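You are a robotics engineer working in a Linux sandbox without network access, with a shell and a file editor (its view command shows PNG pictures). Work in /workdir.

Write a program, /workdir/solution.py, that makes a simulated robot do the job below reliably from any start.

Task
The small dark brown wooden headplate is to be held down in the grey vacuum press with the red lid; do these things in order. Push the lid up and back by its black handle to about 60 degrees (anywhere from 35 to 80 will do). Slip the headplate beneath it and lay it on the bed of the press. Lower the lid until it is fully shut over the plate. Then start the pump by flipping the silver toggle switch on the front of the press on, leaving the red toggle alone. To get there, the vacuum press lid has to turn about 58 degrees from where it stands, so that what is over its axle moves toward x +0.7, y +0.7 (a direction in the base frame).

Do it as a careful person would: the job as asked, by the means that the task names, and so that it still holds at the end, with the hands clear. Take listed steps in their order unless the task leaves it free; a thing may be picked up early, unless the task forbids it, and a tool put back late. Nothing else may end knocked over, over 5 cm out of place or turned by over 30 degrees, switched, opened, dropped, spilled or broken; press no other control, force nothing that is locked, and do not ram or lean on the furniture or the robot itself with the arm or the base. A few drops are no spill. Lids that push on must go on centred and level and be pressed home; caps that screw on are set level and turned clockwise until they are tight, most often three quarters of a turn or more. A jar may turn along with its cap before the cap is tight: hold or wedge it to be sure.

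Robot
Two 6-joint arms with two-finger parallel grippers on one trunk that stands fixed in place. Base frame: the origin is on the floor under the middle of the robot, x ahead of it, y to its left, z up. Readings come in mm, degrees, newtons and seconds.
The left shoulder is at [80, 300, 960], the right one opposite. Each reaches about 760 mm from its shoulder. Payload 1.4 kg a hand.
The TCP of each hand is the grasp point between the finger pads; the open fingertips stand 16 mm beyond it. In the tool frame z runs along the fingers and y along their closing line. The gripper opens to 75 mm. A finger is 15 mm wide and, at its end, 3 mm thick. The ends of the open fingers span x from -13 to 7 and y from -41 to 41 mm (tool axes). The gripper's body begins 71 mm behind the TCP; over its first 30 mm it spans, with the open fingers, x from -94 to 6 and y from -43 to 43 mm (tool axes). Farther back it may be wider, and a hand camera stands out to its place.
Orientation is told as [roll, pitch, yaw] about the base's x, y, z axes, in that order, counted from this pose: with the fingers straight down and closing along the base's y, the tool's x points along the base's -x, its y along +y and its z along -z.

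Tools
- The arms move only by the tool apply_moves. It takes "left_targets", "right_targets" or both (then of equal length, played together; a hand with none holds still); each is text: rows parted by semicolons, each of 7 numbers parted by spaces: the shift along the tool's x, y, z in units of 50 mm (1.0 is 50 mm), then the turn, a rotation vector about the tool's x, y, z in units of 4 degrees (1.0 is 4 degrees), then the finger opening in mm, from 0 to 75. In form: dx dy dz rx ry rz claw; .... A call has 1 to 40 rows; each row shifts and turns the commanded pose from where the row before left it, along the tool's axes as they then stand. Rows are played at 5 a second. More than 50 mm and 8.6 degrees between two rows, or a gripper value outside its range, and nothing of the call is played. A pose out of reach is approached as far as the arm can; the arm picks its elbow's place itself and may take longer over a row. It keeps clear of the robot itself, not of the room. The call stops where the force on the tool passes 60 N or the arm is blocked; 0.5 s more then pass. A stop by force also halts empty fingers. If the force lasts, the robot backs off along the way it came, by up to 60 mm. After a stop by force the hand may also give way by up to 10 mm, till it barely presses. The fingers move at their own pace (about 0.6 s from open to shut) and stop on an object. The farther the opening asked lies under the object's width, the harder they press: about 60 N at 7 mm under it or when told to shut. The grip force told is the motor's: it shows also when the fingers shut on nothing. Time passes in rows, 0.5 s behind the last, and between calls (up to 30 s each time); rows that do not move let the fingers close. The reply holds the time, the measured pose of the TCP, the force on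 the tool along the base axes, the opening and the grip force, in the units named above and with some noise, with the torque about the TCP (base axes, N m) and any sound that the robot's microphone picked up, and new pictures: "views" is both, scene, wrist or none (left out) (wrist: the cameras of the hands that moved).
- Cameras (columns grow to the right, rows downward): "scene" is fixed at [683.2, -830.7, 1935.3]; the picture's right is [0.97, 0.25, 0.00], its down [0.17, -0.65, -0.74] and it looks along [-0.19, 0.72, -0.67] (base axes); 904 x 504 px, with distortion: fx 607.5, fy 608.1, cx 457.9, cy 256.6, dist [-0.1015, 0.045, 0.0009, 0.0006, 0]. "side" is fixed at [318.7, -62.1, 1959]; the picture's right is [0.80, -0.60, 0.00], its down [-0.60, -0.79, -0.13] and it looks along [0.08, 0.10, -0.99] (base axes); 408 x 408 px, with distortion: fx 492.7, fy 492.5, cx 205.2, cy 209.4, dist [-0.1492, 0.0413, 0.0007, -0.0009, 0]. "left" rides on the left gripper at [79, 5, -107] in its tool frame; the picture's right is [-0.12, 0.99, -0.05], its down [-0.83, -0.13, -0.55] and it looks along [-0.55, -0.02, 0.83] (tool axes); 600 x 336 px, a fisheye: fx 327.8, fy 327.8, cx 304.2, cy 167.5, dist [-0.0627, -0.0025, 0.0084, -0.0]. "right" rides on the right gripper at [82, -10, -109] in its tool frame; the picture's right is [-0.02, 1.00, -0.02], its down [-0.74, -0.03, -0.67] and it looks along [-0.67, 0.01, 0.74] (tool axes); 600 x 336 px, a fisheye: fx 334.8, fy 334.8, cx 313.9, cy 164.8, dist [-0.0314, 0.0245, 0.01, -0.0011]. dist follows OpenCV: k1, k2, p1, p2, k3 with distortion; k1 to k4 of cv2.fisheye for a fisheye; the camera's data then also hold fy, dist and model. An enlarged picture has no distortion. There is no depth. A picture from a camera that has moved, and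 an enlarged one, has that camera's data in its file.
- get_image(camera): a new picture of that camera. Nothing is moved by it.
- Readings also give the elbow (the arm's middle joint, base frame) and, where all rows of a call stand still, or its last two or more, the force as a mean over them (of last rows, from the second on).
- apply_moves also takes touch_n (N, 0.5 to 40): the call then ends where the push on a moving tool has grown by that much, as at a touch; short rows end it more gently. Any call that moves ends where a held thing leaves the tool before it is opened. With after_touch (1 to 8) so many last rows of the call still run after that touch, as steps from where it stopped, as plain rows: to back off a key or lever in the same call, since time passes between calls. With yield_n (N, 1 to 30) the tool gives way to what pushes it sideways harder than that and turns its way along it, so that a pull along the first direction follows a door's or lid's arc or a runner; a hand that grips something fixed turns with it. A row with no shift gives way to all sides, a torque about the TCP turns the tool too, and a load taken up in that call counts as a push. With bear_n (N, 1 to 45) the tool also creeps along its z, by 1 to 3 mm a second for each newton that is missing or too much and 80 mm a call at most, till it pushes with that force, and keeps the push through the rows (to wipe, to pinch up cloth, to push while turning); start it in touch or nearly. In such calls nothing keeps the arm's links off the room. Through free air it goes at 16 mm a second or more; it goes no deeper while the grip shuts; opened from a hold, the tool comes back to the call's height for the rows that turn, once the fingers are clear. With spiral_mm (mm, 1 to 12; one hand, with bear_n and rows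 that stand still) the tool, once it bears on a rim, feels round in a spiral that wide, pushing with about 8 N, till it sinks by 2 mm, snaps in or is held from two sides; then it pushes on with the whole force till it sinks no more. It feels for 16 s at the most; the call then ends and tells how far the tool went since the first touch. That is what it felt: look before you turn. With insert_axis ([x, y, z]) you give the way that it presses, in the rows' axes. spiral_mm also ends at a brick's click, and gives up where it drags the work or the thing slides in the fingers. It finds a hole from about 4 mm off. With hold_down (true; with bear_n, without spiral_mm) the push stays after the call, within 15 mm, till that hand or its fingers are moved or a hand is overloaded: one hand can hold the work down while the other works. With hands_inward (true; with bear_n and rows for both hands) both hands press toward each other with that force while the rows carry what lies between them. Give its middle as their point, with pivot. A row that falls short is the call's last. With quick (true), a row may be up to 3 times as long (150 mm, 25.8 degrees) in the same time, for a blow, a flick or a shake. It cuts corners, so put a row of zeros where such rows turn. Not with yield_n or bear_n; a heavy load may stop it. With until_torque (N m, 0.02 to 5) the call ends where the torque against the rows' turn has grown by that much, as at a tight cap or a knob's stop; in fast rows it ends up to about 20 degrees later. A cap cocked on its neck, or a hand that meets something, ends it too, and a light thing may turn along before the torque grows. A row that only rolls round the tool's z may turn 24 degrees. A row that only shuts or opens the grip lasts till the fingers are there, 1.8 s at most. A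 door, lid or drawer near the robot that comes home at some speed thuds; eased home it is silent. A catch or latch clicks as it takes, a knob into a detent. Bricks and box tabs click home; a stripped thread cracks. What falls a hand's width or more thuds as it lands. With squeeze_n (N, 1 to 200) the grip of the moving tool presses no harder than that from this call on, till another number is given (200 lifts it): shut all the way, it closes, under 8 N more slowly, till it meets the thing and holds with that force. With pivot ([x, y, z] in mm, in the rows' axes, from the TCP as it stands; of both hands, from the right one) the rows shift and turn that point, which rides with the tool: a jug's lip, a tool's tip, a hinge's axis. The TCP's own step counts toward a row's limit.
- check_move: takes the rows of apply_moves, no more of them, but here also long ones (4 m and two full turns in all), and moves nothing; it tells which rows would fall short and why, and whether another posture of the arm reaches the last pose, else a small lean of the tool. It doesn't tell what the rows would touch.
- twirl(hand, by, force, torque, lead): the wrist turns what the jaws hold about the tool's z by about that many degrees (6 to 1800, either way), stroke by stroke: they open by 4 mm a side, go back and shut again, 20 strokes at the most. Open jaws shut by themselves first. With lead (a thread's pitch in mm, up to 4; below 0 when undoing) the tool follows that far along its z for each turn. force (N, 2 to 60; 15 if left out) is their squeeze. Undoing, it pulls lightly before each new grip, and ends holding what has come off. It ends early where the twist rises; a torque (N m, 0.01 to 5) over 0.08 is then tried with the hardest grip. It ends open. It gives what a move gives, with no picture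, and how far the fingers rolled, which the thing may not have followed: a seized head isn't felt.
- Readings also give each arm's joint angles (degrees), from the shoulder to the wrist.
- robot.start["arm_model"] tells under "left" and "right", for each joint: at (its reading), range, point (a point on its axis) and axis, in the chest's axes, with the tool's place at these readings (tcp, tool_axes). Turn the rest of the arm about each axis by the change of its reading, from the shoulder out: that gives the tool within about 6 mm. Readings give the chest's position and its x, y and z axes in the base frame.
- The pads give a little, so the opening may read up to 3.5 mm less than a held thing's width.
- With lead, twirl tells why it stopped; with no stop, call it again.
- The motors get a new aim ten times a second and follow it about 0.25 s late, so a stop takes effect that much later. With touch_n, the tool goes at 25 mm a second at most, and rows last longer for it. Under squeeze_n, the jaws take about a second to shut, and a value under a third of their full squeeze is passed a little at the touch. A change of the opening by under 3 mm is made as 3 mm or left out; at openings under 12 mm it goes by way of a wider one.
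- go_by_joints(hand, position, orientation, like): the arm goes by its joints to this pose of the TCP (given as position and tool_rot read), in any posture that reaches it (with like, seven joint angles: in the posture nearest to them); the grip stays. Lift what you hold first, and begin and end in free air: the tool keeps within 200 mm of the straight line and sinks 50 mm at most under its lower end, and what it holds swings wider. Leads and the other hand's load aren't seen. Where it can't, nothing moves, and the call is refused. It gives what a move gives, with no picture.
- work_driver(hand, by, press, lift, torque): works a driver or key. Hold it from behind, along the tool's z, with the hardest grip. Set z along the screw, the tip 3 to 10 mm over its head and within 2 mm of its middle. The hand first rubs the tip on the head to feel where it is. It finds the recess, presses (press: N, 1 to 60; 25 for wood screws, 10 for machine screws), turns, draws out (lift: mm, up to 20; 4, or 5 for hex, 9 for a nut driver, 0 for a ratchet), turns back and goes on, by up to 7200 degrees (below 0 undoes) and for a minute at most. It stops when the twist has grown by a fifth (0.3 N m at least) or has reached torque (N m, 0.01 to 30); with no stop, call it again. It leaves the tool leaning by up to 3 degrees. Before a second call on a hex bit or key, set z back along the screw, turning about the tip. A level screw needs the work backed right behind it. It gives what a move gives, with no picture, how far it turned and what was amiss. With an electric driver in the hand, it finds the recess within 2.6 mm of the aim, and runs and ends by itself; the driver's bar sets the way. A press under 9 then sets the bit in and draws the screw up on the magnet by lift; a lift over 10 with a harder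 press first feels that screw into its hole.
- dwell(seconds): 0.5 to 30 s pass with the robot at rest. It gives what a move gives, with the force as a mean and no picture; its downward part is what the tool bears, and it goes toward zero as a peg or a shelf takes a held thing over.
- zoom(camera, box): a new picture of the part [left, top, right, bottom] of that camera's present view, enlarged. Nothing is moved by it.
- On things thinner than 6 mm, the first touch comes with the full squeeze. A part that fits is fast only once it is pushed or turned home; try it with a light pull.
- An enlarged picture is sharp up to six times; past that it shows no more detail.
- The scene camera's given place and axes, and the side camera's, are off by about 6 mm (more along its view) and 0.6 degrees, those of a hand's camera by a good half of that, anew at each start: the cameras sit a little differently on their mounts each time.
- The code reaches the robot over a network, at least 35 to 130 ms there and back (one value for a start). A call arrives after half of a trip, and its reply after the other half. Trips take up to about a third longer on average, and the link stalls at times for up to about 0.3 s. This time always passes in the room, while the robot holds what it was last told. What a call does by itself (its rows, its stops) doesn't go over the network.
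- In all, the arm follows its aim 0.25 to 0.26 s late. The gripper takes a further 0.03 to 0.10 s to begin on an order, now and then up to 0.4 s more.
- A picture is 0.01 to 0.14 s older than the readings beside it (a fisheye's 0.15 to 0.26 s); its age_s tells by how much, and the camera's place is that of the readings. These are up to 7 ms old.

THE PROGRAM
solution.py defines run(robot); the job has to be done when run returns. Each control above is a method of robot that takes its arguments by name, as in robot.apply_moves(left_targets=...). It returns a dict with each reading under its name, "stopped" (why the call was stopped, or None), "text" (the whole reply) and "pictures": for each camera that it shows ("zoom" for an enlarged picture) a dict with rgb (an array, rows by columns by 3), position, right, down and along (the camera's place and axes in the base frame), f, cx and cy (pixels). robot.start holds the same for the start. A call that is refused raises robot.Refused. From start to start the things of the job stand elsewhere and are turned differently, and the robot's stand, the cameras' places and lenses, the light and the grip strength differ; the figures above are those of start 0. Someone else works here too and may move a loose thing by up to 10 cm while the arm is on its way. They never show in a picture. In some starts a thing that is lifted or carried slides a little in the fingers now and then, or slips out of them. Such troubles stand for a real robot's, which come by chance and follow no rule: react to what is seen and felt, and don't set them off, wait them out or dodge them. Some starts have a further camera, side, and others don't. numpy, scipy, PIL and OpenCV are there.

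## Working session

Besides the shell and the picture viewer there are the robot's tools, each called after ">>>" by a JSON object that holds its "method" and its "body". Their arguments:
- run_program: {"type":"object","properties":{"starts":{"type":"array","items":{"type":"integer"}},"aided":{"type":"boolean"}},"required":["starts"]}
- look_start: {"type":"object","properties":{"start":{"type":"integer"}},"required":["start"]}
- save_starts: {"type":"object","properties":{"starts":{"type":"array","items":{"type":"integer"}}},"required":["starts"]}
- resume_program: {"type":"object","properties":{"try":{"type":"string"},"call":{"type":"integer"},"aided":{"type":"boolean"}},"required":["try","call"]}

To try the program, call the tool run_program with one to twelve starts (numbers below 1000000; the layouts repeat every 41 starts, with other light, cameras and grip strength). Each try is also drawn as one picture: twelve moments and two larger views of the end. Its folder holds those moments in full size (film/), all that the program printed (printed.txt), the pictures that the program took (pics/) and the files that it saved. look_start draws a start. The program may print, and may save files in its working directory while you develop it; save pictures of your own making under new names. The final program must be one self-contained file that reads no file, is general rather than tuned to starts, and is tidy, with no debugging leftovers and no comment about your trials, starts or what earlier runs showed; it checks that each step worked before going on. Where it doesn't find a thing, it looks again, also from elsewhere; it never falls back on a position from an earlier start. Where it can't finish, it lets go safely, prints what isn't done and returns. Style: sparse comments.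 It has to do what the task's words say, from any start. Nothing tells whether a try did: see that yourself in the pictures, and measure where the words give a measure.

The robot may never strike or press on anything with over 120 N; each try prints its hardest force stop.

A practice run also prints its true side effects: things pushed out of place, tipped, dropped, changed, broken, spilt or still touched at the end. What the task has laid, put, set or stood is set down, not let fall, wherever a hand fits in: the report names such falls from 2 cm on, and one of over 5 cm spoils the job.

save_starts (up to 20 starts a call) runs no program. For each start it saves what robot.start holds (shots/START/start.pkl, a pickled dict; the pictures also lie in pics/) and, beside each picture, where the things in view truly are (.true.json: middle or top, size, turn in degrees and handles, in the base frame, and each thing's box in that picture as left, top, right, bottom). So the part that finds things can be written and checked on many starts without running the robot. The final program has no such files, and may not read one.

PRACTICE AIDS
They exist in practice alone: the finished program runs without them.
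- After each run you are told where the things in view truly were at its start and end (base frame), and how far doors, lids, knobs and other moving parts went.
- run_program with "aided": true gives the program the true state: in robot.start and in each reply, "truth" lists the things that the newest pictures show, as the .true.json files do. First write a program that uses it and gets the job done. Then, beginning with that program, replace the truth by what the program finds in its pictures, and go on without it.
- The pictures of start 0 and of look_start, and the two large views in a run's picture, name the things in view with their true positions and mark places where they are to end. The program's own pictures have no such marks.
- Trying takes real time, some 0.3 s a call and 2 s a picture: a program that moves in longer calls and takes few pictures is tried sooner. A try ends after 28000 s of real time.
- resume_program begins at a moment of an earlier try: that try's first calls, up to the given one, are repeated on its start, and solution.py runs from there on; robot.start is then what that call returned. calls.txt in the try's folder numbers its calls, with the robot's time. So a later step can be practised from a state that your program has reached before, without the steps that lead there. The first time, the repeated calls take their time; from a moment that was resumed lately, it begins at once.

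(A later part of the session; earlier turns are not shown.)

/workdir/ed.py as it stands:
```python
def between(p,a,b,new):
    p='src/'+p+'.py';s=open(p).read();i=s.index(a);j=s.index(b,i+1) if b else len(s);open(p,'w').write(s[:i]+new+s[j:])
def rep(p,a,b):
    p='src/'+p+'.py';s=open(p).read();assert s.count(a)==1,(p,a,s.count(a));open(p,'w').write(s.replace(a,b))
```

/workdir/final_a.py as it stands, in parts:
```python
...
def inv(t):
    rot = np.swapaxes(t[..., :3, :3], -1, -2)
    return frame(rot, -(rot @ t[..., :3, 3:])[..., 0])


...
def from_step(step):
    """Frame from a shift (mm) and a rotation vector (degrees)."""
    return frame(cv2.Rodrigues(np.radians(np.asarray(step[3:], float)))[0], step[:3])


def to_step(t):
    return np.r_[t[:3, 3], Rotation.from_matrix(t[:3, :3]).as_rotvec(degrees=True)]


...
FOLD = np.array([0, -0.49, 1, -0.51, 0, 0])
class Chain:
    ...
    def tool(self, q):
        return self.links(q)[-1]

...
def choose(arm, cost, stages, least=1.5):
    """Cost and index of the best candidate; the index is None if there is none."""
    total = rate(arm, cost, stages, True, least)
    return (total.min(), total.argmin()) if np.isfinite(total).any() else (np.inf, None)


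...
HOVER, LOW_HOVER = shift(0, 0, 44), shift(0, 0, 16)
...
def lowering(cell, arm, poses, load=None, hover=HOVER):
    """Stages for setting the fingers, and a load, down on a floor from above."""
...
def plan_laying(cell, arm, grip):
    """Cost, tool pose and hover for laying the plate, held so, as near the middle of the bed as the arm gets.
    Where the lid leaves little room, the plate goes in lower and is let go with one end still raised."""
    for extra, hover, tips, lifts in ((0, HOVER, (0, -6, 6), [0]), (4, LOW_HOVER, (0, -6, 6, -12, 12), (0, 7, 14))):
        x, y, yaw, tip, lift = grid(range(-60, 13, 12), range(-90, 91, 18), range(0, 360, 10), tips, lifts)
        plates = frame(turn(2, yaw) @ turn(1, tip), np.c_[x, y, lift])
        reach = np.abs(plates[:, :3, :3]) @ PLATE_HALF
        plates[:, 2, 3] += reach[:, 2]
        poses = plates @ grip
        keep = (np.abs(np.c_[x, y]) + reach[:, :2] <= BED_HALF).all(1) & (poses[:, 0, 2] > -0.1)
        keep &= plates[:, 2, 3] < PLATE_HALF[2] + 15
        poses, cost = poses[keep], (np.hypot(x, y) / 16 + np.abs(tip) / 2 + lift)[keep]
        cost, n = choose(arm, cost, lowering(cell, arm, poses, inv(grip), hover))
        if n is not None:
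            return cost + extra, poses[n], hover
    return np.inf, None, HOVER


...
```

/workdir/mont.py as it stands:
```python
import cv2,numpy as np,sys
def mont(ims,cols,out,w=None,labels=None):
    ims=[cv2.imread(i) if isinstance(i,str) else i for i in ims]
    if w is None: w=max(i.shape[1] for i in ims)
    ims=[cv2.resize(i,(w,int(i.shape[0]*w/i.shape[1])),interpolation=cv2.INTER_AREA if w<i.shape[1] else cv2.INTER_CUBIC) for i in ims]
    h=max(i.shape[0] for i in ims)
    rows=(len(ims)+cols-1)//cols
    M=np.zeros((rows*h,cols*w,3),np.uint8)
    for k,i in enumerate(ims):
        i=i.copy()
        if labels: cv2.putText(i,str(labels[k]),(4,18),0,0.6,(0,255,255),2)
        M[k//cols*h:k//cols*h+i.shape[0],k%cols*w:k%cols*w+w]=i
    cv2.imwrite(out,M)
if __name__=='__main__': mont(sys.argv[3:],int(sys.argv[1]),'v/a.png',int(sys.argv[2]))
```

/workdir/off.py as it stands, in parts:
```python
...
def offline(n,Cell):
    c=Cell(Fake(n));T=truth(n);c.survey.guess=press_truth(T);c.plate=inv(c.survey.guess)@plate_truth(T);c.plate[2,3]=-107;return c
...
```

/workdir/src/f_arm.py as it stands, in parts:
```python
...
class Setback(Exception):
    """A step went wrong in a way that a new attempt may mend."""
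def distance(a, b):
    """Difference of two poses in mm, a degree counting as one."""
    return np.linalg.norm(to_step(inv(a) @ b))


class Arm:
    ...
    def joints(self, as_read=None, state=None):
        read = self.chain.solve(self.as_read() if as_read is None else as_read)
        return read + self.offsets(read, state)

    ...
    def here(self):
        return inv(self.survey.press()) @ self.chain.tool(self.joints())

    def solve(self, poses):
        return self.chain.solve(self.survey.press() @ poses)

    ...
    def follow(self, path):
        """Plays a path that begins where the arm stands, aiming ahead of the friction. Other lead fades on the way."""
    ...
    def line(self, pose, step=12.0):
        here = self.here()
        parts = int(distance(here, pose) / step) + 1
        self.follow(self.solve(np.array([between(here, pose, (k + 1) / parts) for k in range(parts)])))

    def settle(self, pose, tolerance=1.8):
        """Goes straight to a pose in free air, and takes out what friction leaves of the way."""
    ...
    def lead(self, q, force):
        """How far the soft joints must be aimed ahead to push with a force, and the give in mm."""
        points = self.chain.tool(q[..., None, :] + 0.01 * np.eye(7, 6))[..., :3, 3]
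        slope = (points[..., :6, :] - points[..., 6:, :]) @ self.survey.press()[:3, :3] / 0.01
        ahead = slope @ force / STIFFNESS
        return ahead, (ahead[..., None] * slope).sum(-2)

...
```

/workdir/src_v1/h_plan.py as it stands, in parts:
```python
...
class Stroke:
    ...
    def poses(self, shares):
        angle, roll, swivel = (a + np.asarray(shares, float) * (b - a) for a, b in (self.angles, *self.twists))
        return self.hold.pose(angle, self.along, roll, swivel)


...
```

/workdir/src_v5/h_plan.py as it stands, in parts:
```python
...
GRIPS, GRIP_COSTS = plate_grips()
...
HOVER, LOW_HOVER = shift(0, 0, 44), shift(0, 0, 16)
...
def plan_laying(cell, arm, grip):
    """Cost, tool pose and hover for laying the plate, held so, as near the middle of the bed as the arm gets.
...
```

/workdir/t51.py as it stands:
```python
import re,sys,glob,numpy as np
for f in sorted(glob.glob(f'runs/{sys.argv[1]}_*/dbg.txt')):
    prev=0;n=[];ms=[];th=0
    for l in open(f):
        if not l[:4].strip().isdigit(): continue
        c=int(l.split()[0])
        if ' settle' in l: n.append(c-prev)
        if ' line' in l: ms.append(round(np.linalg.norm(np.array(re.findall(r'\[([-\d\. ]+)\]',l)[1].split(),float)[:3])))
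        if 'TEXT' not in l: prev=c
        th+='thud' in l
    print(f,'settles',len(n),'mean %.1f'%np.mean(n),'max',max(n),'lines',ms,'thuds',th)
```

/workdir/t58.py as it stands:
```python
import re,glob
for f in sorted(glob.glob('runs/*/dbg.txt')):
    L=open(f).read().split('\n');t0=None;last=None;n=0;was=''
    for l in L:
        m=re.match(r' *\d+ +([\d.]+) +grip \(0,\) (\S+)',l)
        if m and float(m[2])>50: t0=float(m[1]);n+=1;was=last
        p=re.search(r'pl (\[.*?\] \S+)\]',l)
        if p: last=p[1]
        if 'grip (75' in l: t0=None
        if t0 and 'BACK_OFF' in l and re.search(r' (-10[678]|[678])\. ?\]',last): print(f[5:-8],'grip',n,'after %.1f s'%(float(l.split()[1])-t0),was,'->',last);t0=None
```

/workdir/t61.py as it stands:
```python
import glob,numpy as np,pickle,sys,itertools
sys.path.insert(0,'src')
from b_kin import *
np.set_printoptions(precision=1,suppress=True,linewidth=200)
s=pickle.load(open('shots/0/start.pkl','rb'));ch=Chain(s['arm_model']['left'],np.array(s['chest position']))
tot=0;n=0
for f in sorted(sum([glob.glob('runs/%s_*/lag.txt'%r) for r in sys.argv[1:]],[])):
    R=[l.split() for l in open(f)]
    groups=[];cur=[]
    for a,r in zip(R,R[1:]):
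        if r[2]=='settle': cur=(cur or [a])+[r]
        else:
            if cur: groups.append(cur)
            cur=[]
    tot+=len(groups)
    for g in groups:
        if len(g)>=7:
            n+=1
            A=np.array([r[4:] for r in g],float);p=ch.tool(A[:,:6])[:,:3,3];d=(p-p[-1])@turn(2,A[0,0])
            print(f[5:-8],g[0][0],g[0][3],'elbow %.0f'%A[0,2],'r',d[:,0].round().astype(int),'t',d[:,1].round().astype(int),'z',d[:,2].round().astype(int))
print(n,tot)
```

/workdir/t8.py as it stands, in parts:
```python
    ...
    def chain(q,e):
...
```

```bash
cd /workdir && ./lq 027 45 79 87; echo; ./lq 028 105 87 95; echo; ./lq 028 100 100 107; echo; ./lq 025 51 136 144; echo; ./lq 032 32 25 31
```

```text
79 q 11.6 62.0 50.8 26.8 66.0 46.6 | lag -0.0 0.6 0.7 -0.8 -0.4 -0.1
80 q 11.6 61.4 53.2 24.5 65.7 45.0 | lag -0.1 -0.8 -0.1 0.4 -0.3 -0.1
81 q 11.4 60.8 53.8 25.9 65.7 46.0 | lag -0.1 -0.7 -0.6 0.5 0.2 0.3
82 q 11.7 61.1 50.9 26.6 66.1 46.2 | lag 0.1 0.7 0.1 -1.0 0.1 -0.9
83 q 11.4 61.4 53.3 25.0 65.6 45.1 | lag -0.2 0.6 -0.0 -0.2 -0.4 -0.3
84 q 11.6 61.3 53.2 26.2 65.8 46.3 | lag 0.1 -1.2 0.0 -0.5 0.3 -0.1
85 q 11.4 60.1 54.3 23.5 65.8 44.9 | lag -0.1 -0.3 -1.1 0.6 0.3 -0.0
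86 q 11.7 61.2 50.8 27.3 65.8 46.6 | lag 0.1 1.0 -0.1 -0.3 0.3 -0.3
87 q 11.4 61.7 52.4 25.4 65.8 45.2 | lag -0.1 0.6 0.7 -0.8 0.3 -0.5

87 q -24.3 56.1 44.8 45.1 -23.6 -29.3 | lag 0.3 0.2 1.3 -0.5 0.6 -0.2
88 q -24.2 56.6 45.0 46.2 -23.5 -29.6 | lag 0.4 0.1 1.0 -0.4 0.5 0.1
89 q -24.2 56.7 44.1 45.9 -23.5 -28.9 | lag 0.4 -1.1 1.9 -1.6 0.5 0.5
90 q -24.1 56.1 46.2 44.1 -23.3 -29.5 | lag 0.4 -1.0 0.8 -0.2 0.3 0.0
91 q -24.1 56.2 44.7 46.2 -23.7 -29.1 | lag 0.2 -0.2 0.3 -0.2 -0.1 0.5
92 q -24.2 56.5 44.1 45.6 -23.3 -29.4 | lag 0.0 0.1 0.9 -0.9 0.1 -0.0
93 q -24.2 56.3 46.8 44.7 -23.9 -29.3 | lag 0.2 -0.3 -0.1 -0.1 -0.1 0.3
94 q -23.9 56.3 44.0 46.2 -23.0 -28.9 | lag 0.1 -0.2 0.2 -0.2 0.1 0.1
95 q -24.2 56.5 44.7 45.7 -23.8 -29.3 | lag -0.3 -0.4 1.3 -1.1 -0.4 -0.4

100 q -19.6 81.2 20.1 22.9 69.6 28.5 | lag 0.1 -1.2 3.7 -2.6 0.2 -0.1
101 q -20.1 77.7 30.1 16.8 69.7 26.8 | lag 0.0 -1.1 -0.5 0.1 0.1 -0.1
102 q -19.5 80.2 19.6 23.0 69.6 28.3 | lag 0.2 -1.0 4.2 -2.6 0.0 -0.2
103 q -20.0 78.7 29.5 16.7 69.8 26.7 | lag 0.0 -1.9 0.6 -0.4 0.0 -0.2
104 q -19.5 78.5 24.1 20.2 69.4 28.0 | lag 0.2 -0.2 0.9 -0.3 -0.2 -0.0
105 q -19.7 79.8 22.2 21.5 69.5 27.4 | lag -0.2 -0.5 2.7 -1.7 0.4 -0.6
106 q -19.8 78.5 27.9 17.2 69.8 27.1 | lag -0.1 -1.1 0.7 0.0 0.1 0.0
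107 q -19.7 78.3 27.3 18.9 69.4 27.5 | lag 0.0 0.9 -2.2 1.4 -0.3 0.5

136 q 17.8 68.1 17.9 50.7 10.4 11.7 | lag -2.4 -0.8 4.8 -12.1 1.8 -3.8
137 q 17.8 63.5 29.6 44.5 10.4 11.6 | lag -2.4 0.8 -0.0 -9.7 1.9 -3.9
138 q 17.9 64.1 25.5 46.5 10.6 11.7 | lag -2.5 3.1 -1.5 -8.5 1.8 -3.8
139 q 17.6 64.9 27.3 45.7 10.5 11.6 | lag -2.7 3.0 -3.3 -7.6 1.6 -4.0
140 q 17.8 67.5 16.7 50.8 10.4 11.8 | lag -2.4 -1.8 7.2 -13.1 1.5 -4.1
141 q 17.7 63.0 32.4 43.9 10.5 11.3 | lag -2.3 0.2 0.4 -10.2 1.9 -4.0
142 q 18.0 65.8 20.9 48.7 10.5 11.9 | lag -2.5 0.9 3.5 -11.3 1.9 -3.6
143 q 17.9 65.0 29.9 44.7 10.5 11.4 | lag -2.4 2.3 -3.8 -7.8 1.9 -4.1
144 q 17.8 67.6 16.1 51.0 10.5 11.8 | lag -2.5 -0.1 4.0 -11.4 1.8 -3.6

25 q -3.6 7.5 148.9 -67.1 -6.0 -88.4 | lag 0.0 0.5 -0.7 0.0 -0.0 0.0
26 q -3.5 7.5 148.9 -67.9 -6.9 -88.8 | lag -0.1 -0.3 -0.7 0.1 -0.4 -0.5
27 q -3.8 6.8 148.8 -66.5 -6.2 -88.7 | lag -0.2 -0.2 -0.6 0.0 -0.0 -0.2
28 q -3.5 7.9 148.7 -67.6 -6.8 -88.8 | lag 0.0 0.5 -0.5 -0.3 -0.5 -0.1
29 q -3.7 6.9 148.7 -67.0 -6.4 -88.7 | lag -0.3 -0.2 -0.5 0.2 -0.0 0.2
30 q -3.6 7.7 148.7 -67.1 -7.3 -88.6 | lag 0.0 0.8 -0.5 -0.6 0.2 0.1
31 q -3.8 7.7 148.7 -67.8 -6.1 -88.5 | lag 0.1 -0.4 -0.5 0.1 0.4 -0.3
```

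```bash
cd /workdir && python - <<'E'
from ed import *
between('f_arm','    def settle(self','    def lead(self','''    def settle(self, pose, tolerance=1.8):
        """Goes straight to a pose in free air, and takes out what friction leaves of the way, more gently after
        each overshoot."""
        self.line(pose)
        (added, miss), share = np.zeros((2, 6)), 1.0
        for attempt in range(10):
            last, miss = miss, to_step(inv(self.here()) @ pose)
            if last @ miss < -0.4 * last @ last:
                share *= 0.55
            added += share * miss
            if np.linalg.norm(miss) < tolerance + 0.25 * attempt or np.linalg.norm(added) > 30:
                break
            q, goal = self.joints(), self.solve(pose)
            near = goal + (q - goal)[2] * FOLD
            if distance(*self.chain.tool([near, goal])) < 0.7 * tolerance:
                goal = near
            self.follow(np.array([q + share * (goal - q)]))
        if distance(self.here(), pose) > tolerance + 4:
            self.line(self.here() @ from_step(share * miss - added))
            raise Setback(f"the {self.hand} hand is held up")

''')
E
sed -n '/def settle/,/def lead/p' src/f_arm.py | tail -8; cat t18.py; cat off.py
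```

```text
            if distance(*self.chain.tool([near, goal])) < 0.7 * tolerance:
                goal = near
            self.follow(np.array([q + share * (goal - q)]))
        if distance(self.here(), pose) > tolerance + 4:
            self.line(self.here() @ from_step(share * miss - added))
            raise Setback(f"the {self.hand} hand is held up")

    def lead(self, q, force):
from off import *
from h_plan import *
LID={4:40,8:40,20:49,23:49,24:49,1:49}
for s in map(int,sys.argv[1:]):
    c=offline(s,Cell);o=[s];c.lid=LID.get(s,53)
    for i in range(7):
        t=time.time();m=plan_plate(c)
        if m is None: o+=['NONE'];break
        o+=['|',round(m.cost,1),m.arm.hand[0],('shove' if carry(m.grip,FINGER_OUTLINE[2:8])[:,2].min()<5.5 else 'DRAG')+' p%.0f %s'%(np.degrees(np.arcsin(-m.grip[2,2])),m.shove[:2].round()) if m.shove is not None else 'lean %.0f'%np.degrees(np.arccos(-m.grip[2,2])),'t%.1f'%(time.time()-t)]
        if m.goal is None: o+=[(plan_laying(c,m.arm,m.grip)[1]@inv(m.grip))[:3,3].round()];break
        o+=[(m.goal-c.plate)[:2,3].round(),round(heading(inv(c.plate)@m.goal))];c.plate=m.goal
    print(*o,flush=True)
from dev import *
import time
class Fake:
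    def __init__(s,n): s.start=start(n)
def offline(n,Cell):
    c=Cell(Fake(n));T=truth(n);c.survey.guess=press_truth(T);c.plate=inv(c.survey.guess)@plate_truth(T);c.plate[2,3]=-107;return c
def restore(n,Cell,path):
    c=Cell(Fake(n%41));j,s,A=pickle.load(open(path,'rb'));c.__dict__.update(j);c.survey.__dict__.update(s)
    for a,d in zip(c.arms,A): a.__dict__.update(d)
    return c
```

>>> {"method": "save_starts", "body": {"starts": [30,31,32,33,34,35,36,37,38,39,40]}}

```text
shots/30: start.pkl, pics/000_scene.true.json, pics/000_right.true.json, pics/000_left.true.json, pics/000_side.true.json
shots/31: start.pkl, pics/000_scene.true.json, pics/000_right.true.json, pics/000_left.true.json, pics/000_side.true.json
shots/32: start.pkl, pics/000_scene.true.json, pics/000_right.true.json, pics/000_left.true.json, pics/000_side.true.json
shots/33: start.pkl, pics/000_scene.true.json, pics/000_right.true.json, pics/000_left.true.json, pics/000_side.true.json
shots/34: start.pkl, pics/000_scene.true.json, pics/000_right.true.json, pics/000_left.true.json, pics/000_side.true.json
shots/35: start.pkl, pics/000_scene.true.json, pics/000_right.true.json, pics/000_left.true.json, pics/000_side.true.json
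shots/36: start.pkl, pics/000_scene.true.json, pics/000_right.true.json, pics/000_left.true.json, pics/000_side.true.json
shots/37: start.pkl, pics/000_scene.true.json, pics/000_right.true.json, pics/000_left.true.json, pics/000_side.true.json
shots/38: start.pkl, pics/000_scene.true.json, pics/000_right.true.json, pics/000_left.true.json, pics/000_side.true.json
shots/39: start.pkl, pics/000_scene.true.json, pics/000_right.true.json, pics/000_left.true.json, pics/000_side.true.json
shots/40: start.pkl, pics/000_scene.true.json, pics/000_right.true.json, pics/000_left.true.json, pics/000_side.true.json
```

```bash
cd /workdir && export OMP_NUM_THREADS=1 && sed -i 's/1:49}/1:49,40:47.6,38:49.7,31:51}/' t18.py && cat > t62.py <<'E'
from off import *
from h_plan import *
LID={4:40,8:40,20:49,23:49,24:48,1:49,40:47.6,38:49.7,31:51,27:47}
for s in map(int,sys.argv[1:]):
    c=offline(s,Cell);c.lid=LID.get(s,53)
    for arm in c.arms:
        rows=[]
        for g in GRIPS[:len(GRIPS)//2]:
            cost,p,h=plan_laying(c,arm,g)
            rows.append(' . ' if p is None else '%2d%s'%(np.hypot(*(p@inv(g))[:2,3]),' ' if h is HOVER else 'L'))
        rows=np.array(rows).reshape(8,-1)
        if (rows!=' . ').any():
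            print(s,arm.hand)
            for r in rows:
                if (r!=' . ').any(): print('   ',' '.join(r[7:]))
E
python t62.py 4 8 40 > o1 & python t62.py 24 27 > o2; wait; cat o1 o2
```

```text
4 left
     .   .   .   .   .   .   .   .  72L
4 right
     .   .   .   .   .   .  90L 72  21L
     .   .   .   .   .   .  90L 37L 37L
     .   .   .   .   .  72L 43L 75L 59L
     .   .   .   .   .   .  75L 59L 43L
8 left
     .   .   .   .   .   .  72L 72L 72L
     .   .   .   .   .   .  72L 72L 72L
     .   .   .   .   .   .  72L 55L 55L
     .   .   .   .   .   .   .  93L 93L
40 right
     .   .   .   0L  0   0   0   0   0L
     .   .   .  12L 11   0  12   0  11 
     .   .   .  24L 23  12   0   0  21 
     .   .   .   .  24L 23  12  11   0 
     .   .   .   .  24L 30L 24  24  12L
     .   .   .   .   .  24L 30L 30L  . 
24 left
     .   .  72L 36L 36L 11L 37   0   0L
     .   .  72L 55L 72  72  72   0  72 
     .   .   .  55L 72L 72  54  21   0L
     .   .   .   .  37L 93  55  75  12L
     .   .   .   .  93L 55L 75  75  72L
     .   .   .   .   .  93L 75L 93L  . 
27 left
     .   .   .  35L 35L 37L 37   0   0L
     .   .   .  72L 72  72  72  36  72 
     .   .   .  72L 55L 55  54  55  72 
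     .   .   .   .  72L 93  37  75  72 
     .   .   .   .   .  93L 75  93  75L
     .   .   .   .   .   .  93L  .   . 
27 right
     .  24L 12  12   0   0   0   0   0L
     .  24L 23  23  12   0  12   0  11 
     .   .  12L 24  24  12   0   0  21 
     .   .   .  24L 24L 23  12  23  18 
     .   .   .   .  24L 12L 24  24  11L
     .   .   .   .   .  24L 30L  .   . 
```

```bash
cd /workdir && ls runs/031_start40/pics/*right.png | xargs -n1 basename | tr '\n' ' '; python mont.py 3 420 $(ls runs/031_start40/pics/*.png | awk -F/ '{n=substr($4,1,3)+0; if (n>=195 && n<=255) print}' | grep -v zoom | head -6)
```

```text
000_right.png 014_right.png 018_right.png 025_right.png 030_right.png 078_right.png 199_right.png 203_right.png 218_right.png 223_right.png 249_right.png 253_right.png 264_right.png 271_right.png 284_right.png 288_right.png 296_right.png 302_right.png 314_right.png 317_right.png 329_right.png 332_right.png 372_right.png 
```

View /workdir/v/a.png

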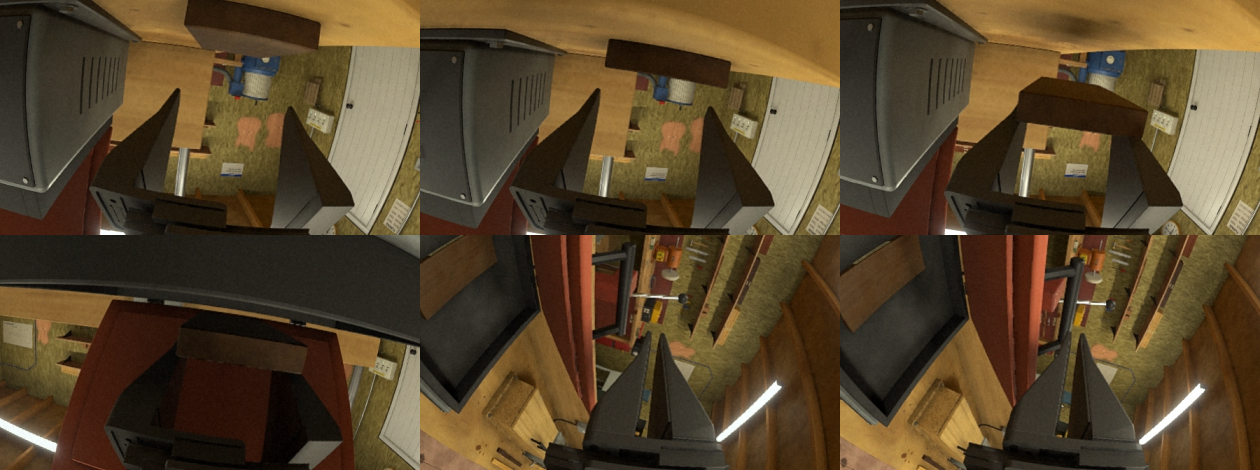

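```bash
cd /workdir && export OMP_NUM_THREADS=1 && (python t18.py 0 2 4 8 24 > o1 & python t18.py 27 29 31 38 40 > o2; wait; cat o1 o2) && python - <<'E'
from ed import *
rep('h_plan','''    for extra, hover, tips, lifts in ((0, HOVER, (0, -6, 6), [0]), (4, LOW_HOVER, (0, -6, 6, -12, 12), (0, 7, 14))):
''','''    best = np.inf, None, HOVER
    for extra, hover, tips, lifts in ((0, HOVER, (0, -6, 6), [0]), (4, LOW_HOVER, (0, -6, 6, -12, 12), (0, 7, 14))):
        if best[0] < 2 * extra:
            break
''')
rep('h_plan','''        poses, cost = poses[keep], (np.hypot(x, y) / 16 + np.abs(tip) / 2 + lift)[keep]
        cost, n = choose(arm, cost, lowering(cell, arm, poses, inv(grip), hover))
        if n is not None:
            return cost + extra, poses[n], hover
    return np.inf, None, HOVER
''','''        costs = extra + np.hypot(x, y) / 20 + (np.hypot(x, y) / 32)**2 + np.abs(tip) / 2 + 1.3 * lift
        cost, n = choose(arm, costs[keep], lowering(cell, arm, poses[keep], inv(grip), hover))
        if cost < best[0]:
            best = cost, poses[keep][n], hover
    return best
''')
E
echo; python t18.py 0 2 4 8 24 > o1 & python t18.py 27 29 31 38 40 > o2; wait; cat o1 o2
```

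```text
0 | 4.2 l lean 56 t9.9 [-12.  18.   7.]
2 | 5.6 l lean 56 t11.6 [-12.  36.   7.]
4 | 8.6 l lean 72 t7.9 [-167.   17.] 60 | -0.0 r lean 72 t7.5 [-12.  36.  14.]
8 | 33.2 l shove p35 [-125.   20.] t8.5 [-118.   19.] 0 | 23.9 l shove p50 [-127.   -6.] t8.6 [-120.   -6.] 0 | 6.2 l lean 24 t7.8 [2. 7.] 15 | -0.0 l lean 72 t7.0 [-12.  72.  14.]
24 | -0.0 l lean 64 t7.9 [-12.  54.   7.]
27 | 6.7 l lean 56 t11.0 [-12.  54.   7.]
29 | 5.9 l lean 56 t10.5 [-0.  0.  7.]
31 | 3.1 l lean 56 t8.5 [-0. 18.  7.]
38 | 14.1 l shove p56 [-87.   3.] t28.5 [-80.   2.] 0 | 0.4 r lean 56 t10.6 [-0.  0.  7.]
40 | 11.6 l lean 56 t7.4 [-36.  20.] 0 | -0.0 r lean 64 t6.6 [-12.   0.   7.]

0 | 4.4 l lean 56 t10.2 [-12.  18.   7.]
2 | 5.9 l lean 56 t11.5 [-12.  18.   7.]
4 | 8.6 l lean 72 t7.9 [-167.   17.] 60 | 0.0 r lean 72 t7.3 [-12.  36.  14.]
8 | 33.2 l shove p35 [-125.   20.] t8.7 [-118.   19.] 0 | 23.9 l shove p50 [-127.   -6.] t8.3 [-120.   -6.] 0 | 6.2 l lean 24 t7.7 [2. 7.] 15 | -0.0 l lean 72 t7.0 [-12.  72.  14.]
24 | -0.0 l lean 64 t8.5 [-12.  36.   7.]
27 | 7.7 l lean 72 t12.8 [ 0. -0. 14.]
29 | 5.9 l lean 56 t10.5 [-0.  0.  7.]
31 | 3.0 l lean 56 t9.4 [-0. 18.  7.]
38 | 14.1 l shove p56 [-87.   3.] t28.7 [-80.   2.] 0 | 0.4 r lean 56 t11.2 [-0.  0.  7.]
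40 | 11.6 l lean 56 t7.1 [-36.  20.] 0 | 0.0 r lean 64 t7.2 [-12.   0.   7.]
```

```bash
cd /workdir && ./mk z_dbg
```

```text
(no output)
```

>>> {"method": "run_program", "body": {"starts": [68,65,86,59,81,90,45,100], "aided": true}}

```text
start 68: the program ran to its end; ended at 514 s after 261 calls; force stops 0; side effects: none; picture: runs/039_start68/film.png
truly, at the start (base frame, mm): vacuum press lid middle [594.0, -161.0, 997.0], turned to -0.0 degrees (shut 0.0, open 95.0); walnut headplate middle [671.0, 126.0, 859.0], turned -31.0 degrees; vacuum press bed top [596.0, -161.0, 966.0], turned -84.0 degrees; vacuum press pump switch middle [436.0, -46.0, 897.0], turned to -0.0 degrees (shut 0.0, open 50.0); vacuum press vent valve middle [444.0, -125.0, 897.0], turned to -0.0 degrees (shut 0.0, open 50.0); vacuum press diaphragm middle [596.0, -161.0, 991.0], slid to -0.0 (shut 0.0, open 20.0)
truly, at the end (base frame, mm): vacuum press lid middle [594.0, -161.0, 997.0], turned to 0.0 degrees (shut 0.0, open 95.0); walnut headplate middle [585.0, -162.0, 973.0], turned 6.0 degrees; vacuum press bed top [596.0, -161.0, 966.0], turned -84.0 degrees; vacuum press pump switch middle [436.0, -46.0, 912.0], turned to 50.0 degrees (shut 0.0, open 50.0); vacuum press vent valve middle [444.0, -125.0, 897.0], turned to -0.0 degrees (shut 0.0, open 50.0); vacuum press diaphragm middle [596.0, -161.0, 982.0], slid to 8.8 (shut 0.0, open 20.0)
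truly, parts that move: vacuum press lid turns from 0 (shut) to 95 (open) degrees: -0 at the start, -0 to 55.4 on the way, 0 at the end; vacuum press pump switch turns from 0 (shut) to 50 (open) degrees: -0 at the start, -0 to 50 on the way, 50 at the end; vacuum press vent valve turns from 0 (shut) to 50 (open) degrees: -0 at the start, -0 to -0 on the way, -0 at the end; vacuum press diaphragm slides from 0 (shut) to 20 (open) mm: -0 at the start, -0 to 8.8 on the way, 8.8 at the end
Trying again: the right hand slipped off.
Done: the headplate is in the shut press and the pump is on.

start 65: the program ran to its end; ended at 366 s after 230 calls; force stops 0; side effects: none; picture: runs/039_start65/film.png
truly, at the start (base frame, mm): vacuum press lid middle [736.0, 270.0, 1005.0], turned to -0.0 degrees (shut 0.0, open 95.0); walnut headplate middle [438.0, 359.0, 867.0], turned 33.0 degrees; vacuum press bed top [737.0, 271.0, 974.0], turned -40.0 degrees; vacuum press pump switch middle [542.0, 241.0, 904.0], turned to -0.0 degrees (shut 0.0, open 50.0); vacuum press vent valve middle [603.0, 190.0, 904.0], turned to -0.0 degrees (shut 0.0, open 50.0); vacuum press diaphragm middle [737.0, 271.0, 998.0], slid to -0.0 (shut 0.0, open 20.0)
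truly, at the end (base frame, mm): vacuum press lid middle [736.0, 270.0, 1005.0], turned to 0.0 degrees (shut 0.0, open 95.0); walnut headplate middle [710.0, 294.0, 981.0], turned 40.0 degrees; vacuum press bed top [737.0, 271.0, 974.0], turned -40.0 degrees; vacuum press pump switch middle [542.0, 241.0, 919.0], turned to 50.0 degrees (shut 0.0, open 50.0); vacuum press vent valve middle [603.0, 190.0, 904.0], turned to -0.0 degrees (shut 0.0, open 50.0)
truly, parts that move: vacuum press lid turns from 0 (shut) to 95 (open) degrees: -0 at the start, -0 to 47.7 on the way, 0 at the end; vacuum press pump switch turns from 0 (shut) to 50 (open) degrees: -0 at the start, -0 to 50 on the way, 50 at the end; vacuum press vent valve turns from 0 (shut) to 50 (open) degrees: -0 at the start, -0 to -0 on the way, -0 at the end; vacuum press diaphragm slides from 0 (shut) to 20 (open) mm: -0 at the start, -0 to 8.8 on the way, 8.8 at the end
Done: the headplate is in the shut press and the pump is on.

start 86: the program ran to its end; ended at 483 s after 261 calls; force stops 0; side effects: none; picture: runs/039_start86/film.png
truly, at the start (base frame, mm): vacuum press lid middle [768.0, 1.0, 1001.0], turned to -0.0 degrees (shut 0.0, open 95.0); walnut headplate middle [668.0, 274.0, 863.0], turned -62.0 degrees; vacuum press bed top [770.0, 2.0, 970.0], turned -51.0 degrees; vacuum press pump switch middle [573.0, 10.0, 901.0], turned to -0.0 degrees (shut 0.0, open 50.0); vacuum press vent valve middle [624.0, -52.0, 901.0], turned to -0.0 degrees (shut 0.0, open 50.0)
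truly, at the end (base frame, mm): vacuum press lid middle [768.0, 1.0, 1001.0], turned to 0.0 degrees (shut 0.0, open 95.0); walnut headplate middle [740.0, 19.0, 977.0], turned 27.0 degrees; vacuum press bed top [770.0, 2.0, 970.0], turned -51.0 degrees; vacuum press pump switch middle [573.0, 10.0, 915.0], turned to 50.0 degrees (shut 0.0, open 50.0)
truly, parts that move: vacuum press lid turns from 0 (shut) to 95 (open) degrees: -0 at the start, -0 to 40.5 on the way, 0 at the end; vacuum press pump switch turns from 0 (shut) to 50 (open) degrees: -0 at the start, -0 to 50 on the way, 50 at the end; vacuum press vent valve turns from 0 (shut) to 50 (open) degrees: -0 at the start, -0 to -0 on the way, -0 at the end; vacuum press diaphragm slides from 0 (shut) to 20 (open) mm: -0 at the start, -0 to -0 on the way, -0 at the end
Done: the headplate is in the shut press and the pump is on.

start 59: the program ran to its end; ended at 510 s after 279 calls; force stops 0; side effects: none; picture: runs/039_start59/film.png
truly, at the start (base frame, mm): vacuum press lid middle [632.0, -376.0, 1003.0], turned to -0.0 degrees (shut 0.0, open 95.0); walnut headplate middle [599.0, -110.0, 864.0], turned 87.0 degrees; vacuum press bed top [633.0, -376.0, 972.0], turned -88.0 degrees; vacuum press pump switch middle [481.0, -250.0, 902.0], turned to -0.0 degrees (shut 0.0, open 50.0); vacuum press vent valve middle [484.0, -330.0, 902.0], turned to -0.0 degrees (shut 0.0, open 50.0); vacuum press diaphragm middle [633.0, -376.0, 996.0], slid to -0.0 (shut 0.0, open 20.0)
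truly, at the end (base frame, mm): vacuum press lid middle [632.0, -376.0, 1003.0], turned to 0.0 degrees (shut 0.0, open 95.0); walnut headplate middle [626.0, -380.0, 978.0], turned -179.0 degrees; vacuum press bed top [633.0, -376.0, 972.0], turned -88.0 degrees; vacuum press pump switch middle [481.0, -250.0, 917.0], turned to 50.0 degrees (shut 0.0, open 50.0); vacuum press vent valve middle [484.0, -330.0, 902.0], turned to -0.0 degrees (shut 0.0, open 50.0); vacuum press diaphragm middle [633.0, -376.0, 987.0], slid to 8.5 (shut 0.0, open 20.0)
truly, parts that move: vacuum press lid turns from 0 (shut) to 95 (open) degrees: -0 at the start, -0 to 54.1 on the way, 0 at the end; vacuum press pump switch turns from 0 (shut) to 50 (open) degrees: -0 at the start, -0 to 50 on the way, 50 at the end; vacuum press vent valve turns from 0 (shut) to 50 (open) degrees: -0 at the start, -0 to -0 on the way, -0 at the end; vacuum press diaphragm slides from 0 (shut) to 20 (open) mm: -0 at the start, -0 to 8.5 on the way, 8.5 at the end
Done: the headplate is in the shut press and the pump is on.

start 81: the program ran to its end; ended at 460 s after 239 calls; force stops 0; side effects: none; picture: runs/039_start81/film.png
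truly, at the start (base frame, mm): vacuum press lid middle [736.0, -166.0, 1002.0], turned to -0.0 degrees (shut 0.0, open 95.0); walnut headplate middle [673.0, 101.0, 864.0], turned -162.0 degrees; vacuum press bed top [738.0, -166.0, 971.0], turned -84.0 degrees; vacuum press pump switch middle [578.0, -51.0, 901.0], turned to -0.0 degrees (shut 0.0, open 50.0); vacuum press vent valve middle [586.0, -130.0, 901.0], turned to -0.0 degrees (shut 0.0, open 50.0); vacuum press diaphragm middle [738.0, -166.0, 995.0], slid to -0.0 (shut 0.0, open 20.0)
truly, at the end (base frame, mm): vacuum press lid middle [736.0, -166.0, 1002.0], turned to 0.0 degrees (shut 0.0, open 95.0); walnut headplate middle [738.0, -168.0, 977.0], turned -174.0 degrees; vacuum press bed top [738.0, -166.0, 971.0], turned -84.0 degrees; vacuum press pump switch middle [578.0, -51.0, 916.0], turned to 50.0 degrees (shut 0.0, open 50.0); vacuum press vent valve middle [586.0, -130.0, 901.0], turned to -0.0 degrees (shut 0.0, open 50.0)
truly, parts that move: vacuum press lid turns from 0 (shut) to 95 (open) degrees: -0 at the start, -0 to 47.5 on the way, 0 at the end; vacuum press pump switch turns from 0 (shut) to 50 (open) degrees: -0 at the start, -0 to 50 on the way, 50 at the end; vacuum press vent valve turns from 0 (shut) to 50 (open) degrees: -0 at the start, -0 to -0 on the way, -0 at the end; vacuum press diaphragm slides from 0 (shut) to 20 (open) mm: -0 at the start, -0 to -0 on the way, -0 at the end
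Done: the headplate is in the shut press and the pump is on.

start 90: the program ran to its end; ended at 595 s after 326 calls; force stops 0; side effects: none; picture: runs/039_start90/film.png
truly, at the start (base frame, mm): vacuum press lid middle [808.0, 291.0, 1004.0], turned to -0.0 degrees (shut 0.0, open 95.0); walnut headplate middle [690.0, 562.0, 866.0], turned 115.0 degrees; vacuum press bed top [809.0, 293.0, 973.0], turned -44.0 degrees; vacuum press pump switch middle [613.0, 277.0, 904.0], turned to -0.0 degrees (shut 0.0, open 50.0); vacuum press vent valve middle [670.0, 221.0, 904.0], turned to -0.0 degrees (shut 0.0, open 50.0)
truly, at the end (base frame, mm): vacuum press lid middle [808.0, 291.0, 1004.0], turned to 0.0 degrees (shut 0.0, open 95.0); walnut headplate middle [753.0, 333.0, 980.0], turned -145.0 degrees; vacuum press bed top [809.0, 293.0, 973.0], turned -44.0 degrees; vacuum press pump switch middle [613.0, 277.0, 918.0], turned to 50.0 degrees (shut 0.0, open 50.0)
truly, parts that move: vacuum press lid turns from 0 (shut) to 95 (open) degrees: -0 at the start, -0 to 38.9 on the way, 0 at the end; vacuum press pump switch turns from 0 (shut) to 50 (open) degrees: -0 at the start, -0 to 50 on the way, 50 at the end; vacuum press vent valve turns from 0 (shut) to 50 (open) degrees: -0 at the start, -0 to -0 on the way, -0 at the end; vacuum press diaphragm slides from 0 (shut) to 20 (open) mm: -0 at the start, -0 to -0 on the way, -0 at the end
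Trying again: the headplate is not seen where it was.
Done: the headplate is in the shut press and the pump is on.

start 45: the program ran to its end; ended at 561 s after 286 calls; force stops 0; side effects: none; picture: runs/039_start45/film.png
truly, at the start (base frame, mm): vacuum press lid middle [768.0, 1.0, 1001.0], turned to -0.0 degrees (shut 0.0, open 95.0); walnut headplate middle [668.0, 274.0, 863.0], turned -62.0 degrees; vacuum press bed top [770.0, 2.0, 970.0], turned -51.0 degrees; vacuum press pump switch middle [573.0, 10.0, 901.0], turned to -0.0 degrees (shut 0.0, open 50.0); vacuum press vent valve middle [624.0, -52.0, 901.0], turned to -0.0 degrees (shut 0.0, open 50.0)
truly, at the end (base frame, mm): vacuum press lid middle [768.0, 1.0, 1001.0], turned to 0.0 degrees (shut 0.0, open 95.0); walnut headplate middle [729.0, 34.0, 977.0], turned 42.0 degrees; vacuum press bed top [770.0, 2.0, 970.0], turned -51.0 degrees; vacuum press pump switch middle [573.0, 10.0, 915.0], turned to 50.0 degrees (shut 0.0, open 50.0)
truly, parts that move: vacuum press lid turns from 0 (shut) to 95 (open) degrees: -0 at the start, -0 to 40 on the way, 0 at the end; vacuum press pump switch turns from 0 (shut) to 50 (open) degrees: -0 at the start, -0 to 50 on the way, 50 at the end; vacuum press vent valve turns from 0 (shut) to 50 (open) degrees: -0 at the start, -0 to -0 on the way, -0 at the end; vacuum press diaphragm slides from 0 (shut) to 20 (open) mm: -0 at the start, -0 to -0 on the way, -0 at the end
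Trying again: the headplate slipped.
Done: the headplate is in the shut press and the pump is on.

start 100: the program ran to its end; ended at 568 s after 286 calls; force stops 0; side effects: none; picture: runs/039_start100/film.png
truly, at the start (base frame, mm): vacuum press lid middle [632.0, -376.0, 1003.0], turned to -0.0 degrees (shut 0.0, open 95.0); walnut headplate middle [599.0, -110.0, 864.0], turned 87.0 degrees; vacuum press bed top [633.0, -376.0, 972.0], turned -88.0 degrees; vacuum press pump switch middle [481.0, -250.0, 902.0], turned to -0.0 degrees (shut 0.0, open 50.0); vacuum press vent valve middle [484.0, -330.0, 902.0], turned to -0.0 degrees (shut 0.0, open 50.0); vacuum press diaphragm middle [633.0, -376.0, 996.0], slid to -0.0 (shut 0.0, open 20.0)
truly, at the end (base frame, mm): vacuum press lid middle [632.0, -376.0, 1003.0], turned to 0.0 degrees (shut 0.0, open 95.0); walnut headplate middle [625.0, -378.0, 978.0], turned -178.0 degrees; vacuum press bed top [633.0, -376.0, 972.0], turned -88.0 degrees; vacuum press pump switch middle [481.0, -250.0, 917.0], turned to 50.0 degrees (shut 0.0, open 50.0); vacuum press vent valve middle [484.0, -330.0, 902.0], turned to -0.0 degrees (shut 0.0, open 50.0); vacuum press diaphragm middle [633.0, -376.0, 987.0], slid to 8.5 (shut 0.0, open 20.0)
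truly, parts that move: vacuum press lid turns from 0 (shut) to 95 (open) degrees: -0 at the start, -0 to 54.4 on the way, 0 at the end; vacuum press pump switch turns from 0 (shut) to 50 (open) degrees: -0 at the start, -0 to 50 on the way, 50 at the end; vacuum press vent valve turns from 0 (shut) to 50 (open) degrees: -0 at the start, -0 to -0 on the way, -0 at the end; vacuum press diaphragm slides from 0 (shut) to 20 (open) mm: -0 at the start, -0 to 8.5 on the way, 8.5 at the end
Trying again: the headplate slipped.
Done: the headplate is in the shut press and the pump is on.
```

```bash
cd /workdir && python t51.py 039; python t61.py 039; python t58.py | tail -3; W=150 ./lg 039 68 0 2000 | grep -m1 -B9 -A12 "BACK_OFF" | sed 's/sw .*//'; for s in 45 100; do W=150 ./lg 039 $s 0 2000 | grep -m1 -B6 -A1 "BACK_OFF" | sed 's/\[lid.*pl/pl/'; done
```

```text
runs/039_start100/dbg.txt settles 30 mean 1.8 max 4 lines [5, 2, 3, 7, 1] thuds 0
runs/039_start45/dbg.txt settles 27 mean 2.4 max 6 lines [2, 10, 8, 2] thuds 1
runs/039_start59/dbg.txt settles 26 mean 2.1 max 7 lines [5, 5, 7, 7, 2] thuds 1
runs/039_start65/dbg.txt settles 25 mean 1.9 max 5 lines [5, 3, 5, 5, 8, 2] thuds 0
runs/039_start68/dbg.txt settles 26 mean 1.5 max 4 lines [2, 4, 3, 3, 3] thuds 0
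runs/039_start81/dbg.txt settles 23 mean 1.8 max 6 lines [2, 4, 5, 2] thuds 1
runs/039_start86/dbg.txt settles 26 mean 1.8 max 4 lines [2, 8, 3, 4, 3] thuds 1
runs/039_start90/dbg.txt settles 30 mean 2.2 max 8 lines [2, 7, 1, 4, 8, 2] thuds 0
039_start59 100 0 elbow 33 r [-2  1  2  2 -1 -2  0] t [-2  3  1  1  1  0  0] z [-9  3  3  3 -9 -8  0]
039_start90 67 0 elbow 23 r [0 1 0 0 0 3 0] t [-1  2  0  0  3  0  0] z [11 11 -6 -7  0 11  0]
039_start90 161 0 elbow 66 r [ 0 -4 -1 -2 -1  0  0  0] t [ 2 -1  1  0  1 -1  2  0] z [-5 -5 -6  0  0  1  0  0]
3 105
032_start30 grip 2 after 2.0 s [ -74.4  273.  -107. ] -18 -> [ -78.5  273.7 -107. ] -18
039_start100 grip 2 after 2.5 s [ -99.1  265.8 -108. ] 161 -> [-106.2  263.  -108. ] 160
039_start45 grip 2 after 2.3 s [ -72.1  285.6 -107. ] -42 -> [ -75.   286.7 -107. ] -44
170 354.7 push [2.4 0. -5.] at [12.7 -0.8 241.7] off [2.5 -0.1 0.3] F [-6.6 -0.9 0.2] 6.7 [lid 55.4 
171 356.1 push [1.8 0. -5.2] at [12.5 -0.8 241.8] off [1.4 -0.1 0.3] F [-4.5 -0.9 2.9] 6.7 [lid 55.4 
172 357.2 push [1.3 0. -5.5] at [12.5 -0.6 241.5] off [1.3 0.2 0.2] F [1.1 -0.1 7.9] 6.7 [lid 55.3 
173 358.6 push [0.7 0. -5.8] at [12. -0.2 241.1] off [1.6 0.5 0.2] F [-0.2 -0.4 6.7] 6.7 [lid 55.2 
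174 359.9 push [0. 0. -6.1] at [9.4 0. 239.9] off [-1.1 0.8 -0.7] F [-4.3 -0.9 3.5] 6.7 [lid 54.6 
175 363.3 push [0.4 0. -6.] at [6.8 -0. 238.9] off [1. 0.7 0.7] F [1.3 -0.2 7.4] 6.7 [lid 53.9 
176 365.8 push [0.3 0. -6.] at [3. -0.1 236.9] off [1.2 0.7 0.6] F [1.1 -0.3 8.6] 6.7 [lid 52.8 
177 368.1 TEXT ['stopped in row 8 (right hand): the held thing left the tool; ']
178 369.5 push [0.5 0. -6.1] at [-10.8 -1.3 214.9] off [-6.4 -0.6 -17.9] F [-0.4 -0.2 8.] 5.8 [lid 47.9 
178 369.5 BACK_OFF cpu 66 [lid 47.9 
179 370.9 push [0. 0. 0.] at [-11.8 -0.3 214.7] off [-1. 1. -0.2] F [5.5 -0. 7.2] 5.5 [lid 47.4 
180 372.5 out [-30.6 -1.1 242.2] [lid 47.2 
180 372.5 SHUT_LID cpu 66 [lid 47.2 
181 372.5 look side lid 46.9/0.4 [lid 47.2 
182 372.5 look scene lid 47.3/0.4 [lid 47.2 
182 372.5 stroke right [47.3 0. 30. -5. 90.] [0. 0. 10. -5. 90.] 4.7
183 375.3 travel right [-34.4 3.4 264.9] [15. 19. 50. 53. 13. 95.] [lid 47.2 
184 376.6 grip (14.5,) 13.9
185 377.4 settle [-36.9 3.6 269.] miss [0.3 -1.3 0.5 0.1 -0.2 0.1]
187 378.6 look right lid 47.5/0.4 ('jump', ([-0.1, 0. , 0.7]), ([0.3, -0.1, -0.5, -4. , -0.9, -5.5])) [lid 47.2 
189 381.1 settle [-26.1 2.6 245.3] miss [-1.5 -0.3 -0.9 0.1 -0.3 0.2]
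191 382.3 look right lid 47.4/0.4 ('jump', ([-0.2, 0.6, 0.]), ([0.2, -0.1, -0.5, -4. , -1.1, -5.5])) [lid 47.2 
131 267.2 plate None (([-70.7, 285.4, -107.]), 138.0) pl [-72.1 285.6 -107.] -42]
135 272.1 settle [-112. 322.7 -84.9] miss [1.3 -0.9 0.1 0.2 0. -0.5]
141 277.2 settle [-112. 322.7 -98.9] miss [2.5 -0.7 0.8 0.1 -0.1 -0.1]
142 279.2 grip (0,) 59.3
143 281.5 TEXT ['stopped in row 4 (right hand): the held thing left the tool; ']
143 281.5 !! the headplate slipped 
143 281.5 BACK_OFF cpu 50 pl [-75. 286.7 -107.] -44]
144 282.5 push [0. 0. 0.] at [-110.7 323.9 -51.9] off [1.3 0.8 8.5] F [11.2 5.5 -0.9] 0.0 pl [-75. 286.7 -107.] -44]
135 298.2 plate None (([-100.6, 270. , -107.]), 160.7) pl [-99.1 265.8 -108.] 161]
137 301.3 settle [-121.9 277.5 -81.7] miss [1.3 0.1 0.4 0.1 0. -0.2]
138 302.4 settle [-121.9 277.5 -95.7] miss [-1.4 -0.4 0.2 -0. 0. -0.]
139 303.8 grip (0,) 59.2
140 306.3 TEXT ['stopped in row 4 (right hand): the held thing left the tool; ']
140 306.3 !! the headplate slipped 
140 306.3 BACK_OFF cpu 57 pl [-106.2 263. -108.] 160]
141 307.3 push [0. 0. 0.] at [-121.4 277.1 -51.5] off [-0.6 0.7 1.2] F [1.1 1.4 -1.9] 0.0 pl [-106.2 263. -108.] 160]
```

```bash
cd /workdir && cat > solution.py <<'E'
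import numpy as np
from scipy.spatial.transform import Rotation
def run(robot):
    r=robot.start
    R=Rotation.from_euler("xyz",r['right_tool_rot'],degrees=True).as_matrix()@np.diag([-1.,1,-1])
    def show(r):
        p=[t for t in r.get('truth',[]) if t['name']=='walnut headplate']
        print(r['clock'],r['right_position'][2],r['right_finger_gap'],r['right_grasp_force'],bool(r.get('stopped')),p and (p[0]['centre'][2],p[0]['tilt']))
    show(r)
    show(robot.apply_moves(right_targets="0 0 0 0 0 0 0;0 0 0 0 0 0 0",squeeze_n=200))
    d=R.T@[0,0,7]/50
    for k in range(9):
        r=robot.apply_moves(right_targets="%f %f %f 0 0 0 0"%tuple(d),views='wrist');show(r)
E
```

```text
(no output)
```

>>> {"method": "resume_program", "body": {"try": "039_start100", "call": 139, "aided": true}}

```text
start 100: the program ran to its end; ended at 313 s after 10 calls; force stops 0; side effects: none; picture: runs/040_start100/film.png
truly, at the start (base frame, mm): vacuum press lid middle [632.0, -376.0, 1003.0], turned to -0.0 degrees (shut 0.0, open 95.0); walnut headplate middle [599.0, -110.0, 864.0], turned 87.0 degrees; vacuum press bed top [633.0, -376.0, 972.0], turned -88.0 degrees; vacuum press pump switch middle [481.0, -250.0, 902.0], turned to -0.0 degrees (shut 0.0, open 50.0); vacuum press vent valve middle [484.0, -330.0, 902.0], turned to -0.0 degrees (shut 0.0, open 50.0); vacuum press diaphragm middle [633.0, -376.0, 996.0], slid to -0.0 (shut 0.0, open 20.0)
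truly, at the end (base frame, mm): vacuum press lid middle [687.0, -374.0, 1103.0], turned to 54.4 degrees (shut 0.0, open 95.0); walnut headplate middle [520.0, -115.0, 864.0], turned 161.0 degrees; vacuum press bed top [633.0, -376.0, 972.0], turned -88.0 degrees; vacuum press pump switch middle [481.0, -250.0, 902.0], turned to -0.0 degrees (shut 0.0, open 50.0); vacuum press vent valve middle [484.0, -330.0, 902.0], turned to -0.0 degrees (shut 0.0, open 50.0); vacuum press diaphragm middle [682.0, -374.0, 1098.0], slid to -0.0 (shut 0.0, open 20.0); maple headplate middle [904.0, -182.0, 864.0], turned 97.0 degrees
truly, parts that move: vacuum press lid turns from 0 (shut) to 95 (open) degrees: -0 at the start, -0 to 54.4 on the way, 54.4 at the end; vacuum press pump switch turns from 0 (shut) to 50 (open) degrees: -0 at the start, -0 to -0 on the way, -0 at the end; vacuum press vent valve turns from 0 (shut) to 50 (open) degrees: -0 at the start, -0 to -0 on the way, -0 at the end; vacuum press diaphragm slides from 0 (shut) to 20 (open) mm: -0 at the start, -0 to -0 on the way, -0 at the end
303.8 875.7 59.2 36.9 False (864.0, 0)
304.8 875.7 59.2 49.6 False (865.0, 0)
305.7 876.3 59.2 49.6 False (865.0, 0)
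306.6 877.4 59.2 49.2 False (865.0, 1)
307.5 878.8 59.2 48.8 False (867.0, 2)
308.3 884.7 59.2 50.0 False (872.0, 2)
309.1 891.9 60.3 0.0 False (866.0, 2)
310.3 895.0 0.0 38.4 True (864.0, 0)
311.2 894.2 0.0 38.6 False (864.0, 0)
312.0 901.7 0.0 37.9 False (864.0, 0)
312.8 907.3 0.0 38.4 False (864.0, 0)
```

```bash
cd /workdir && sed -i 's/squeeze_n=200/squeeze_n=40/' solution.py
```

```text
(no output)
```

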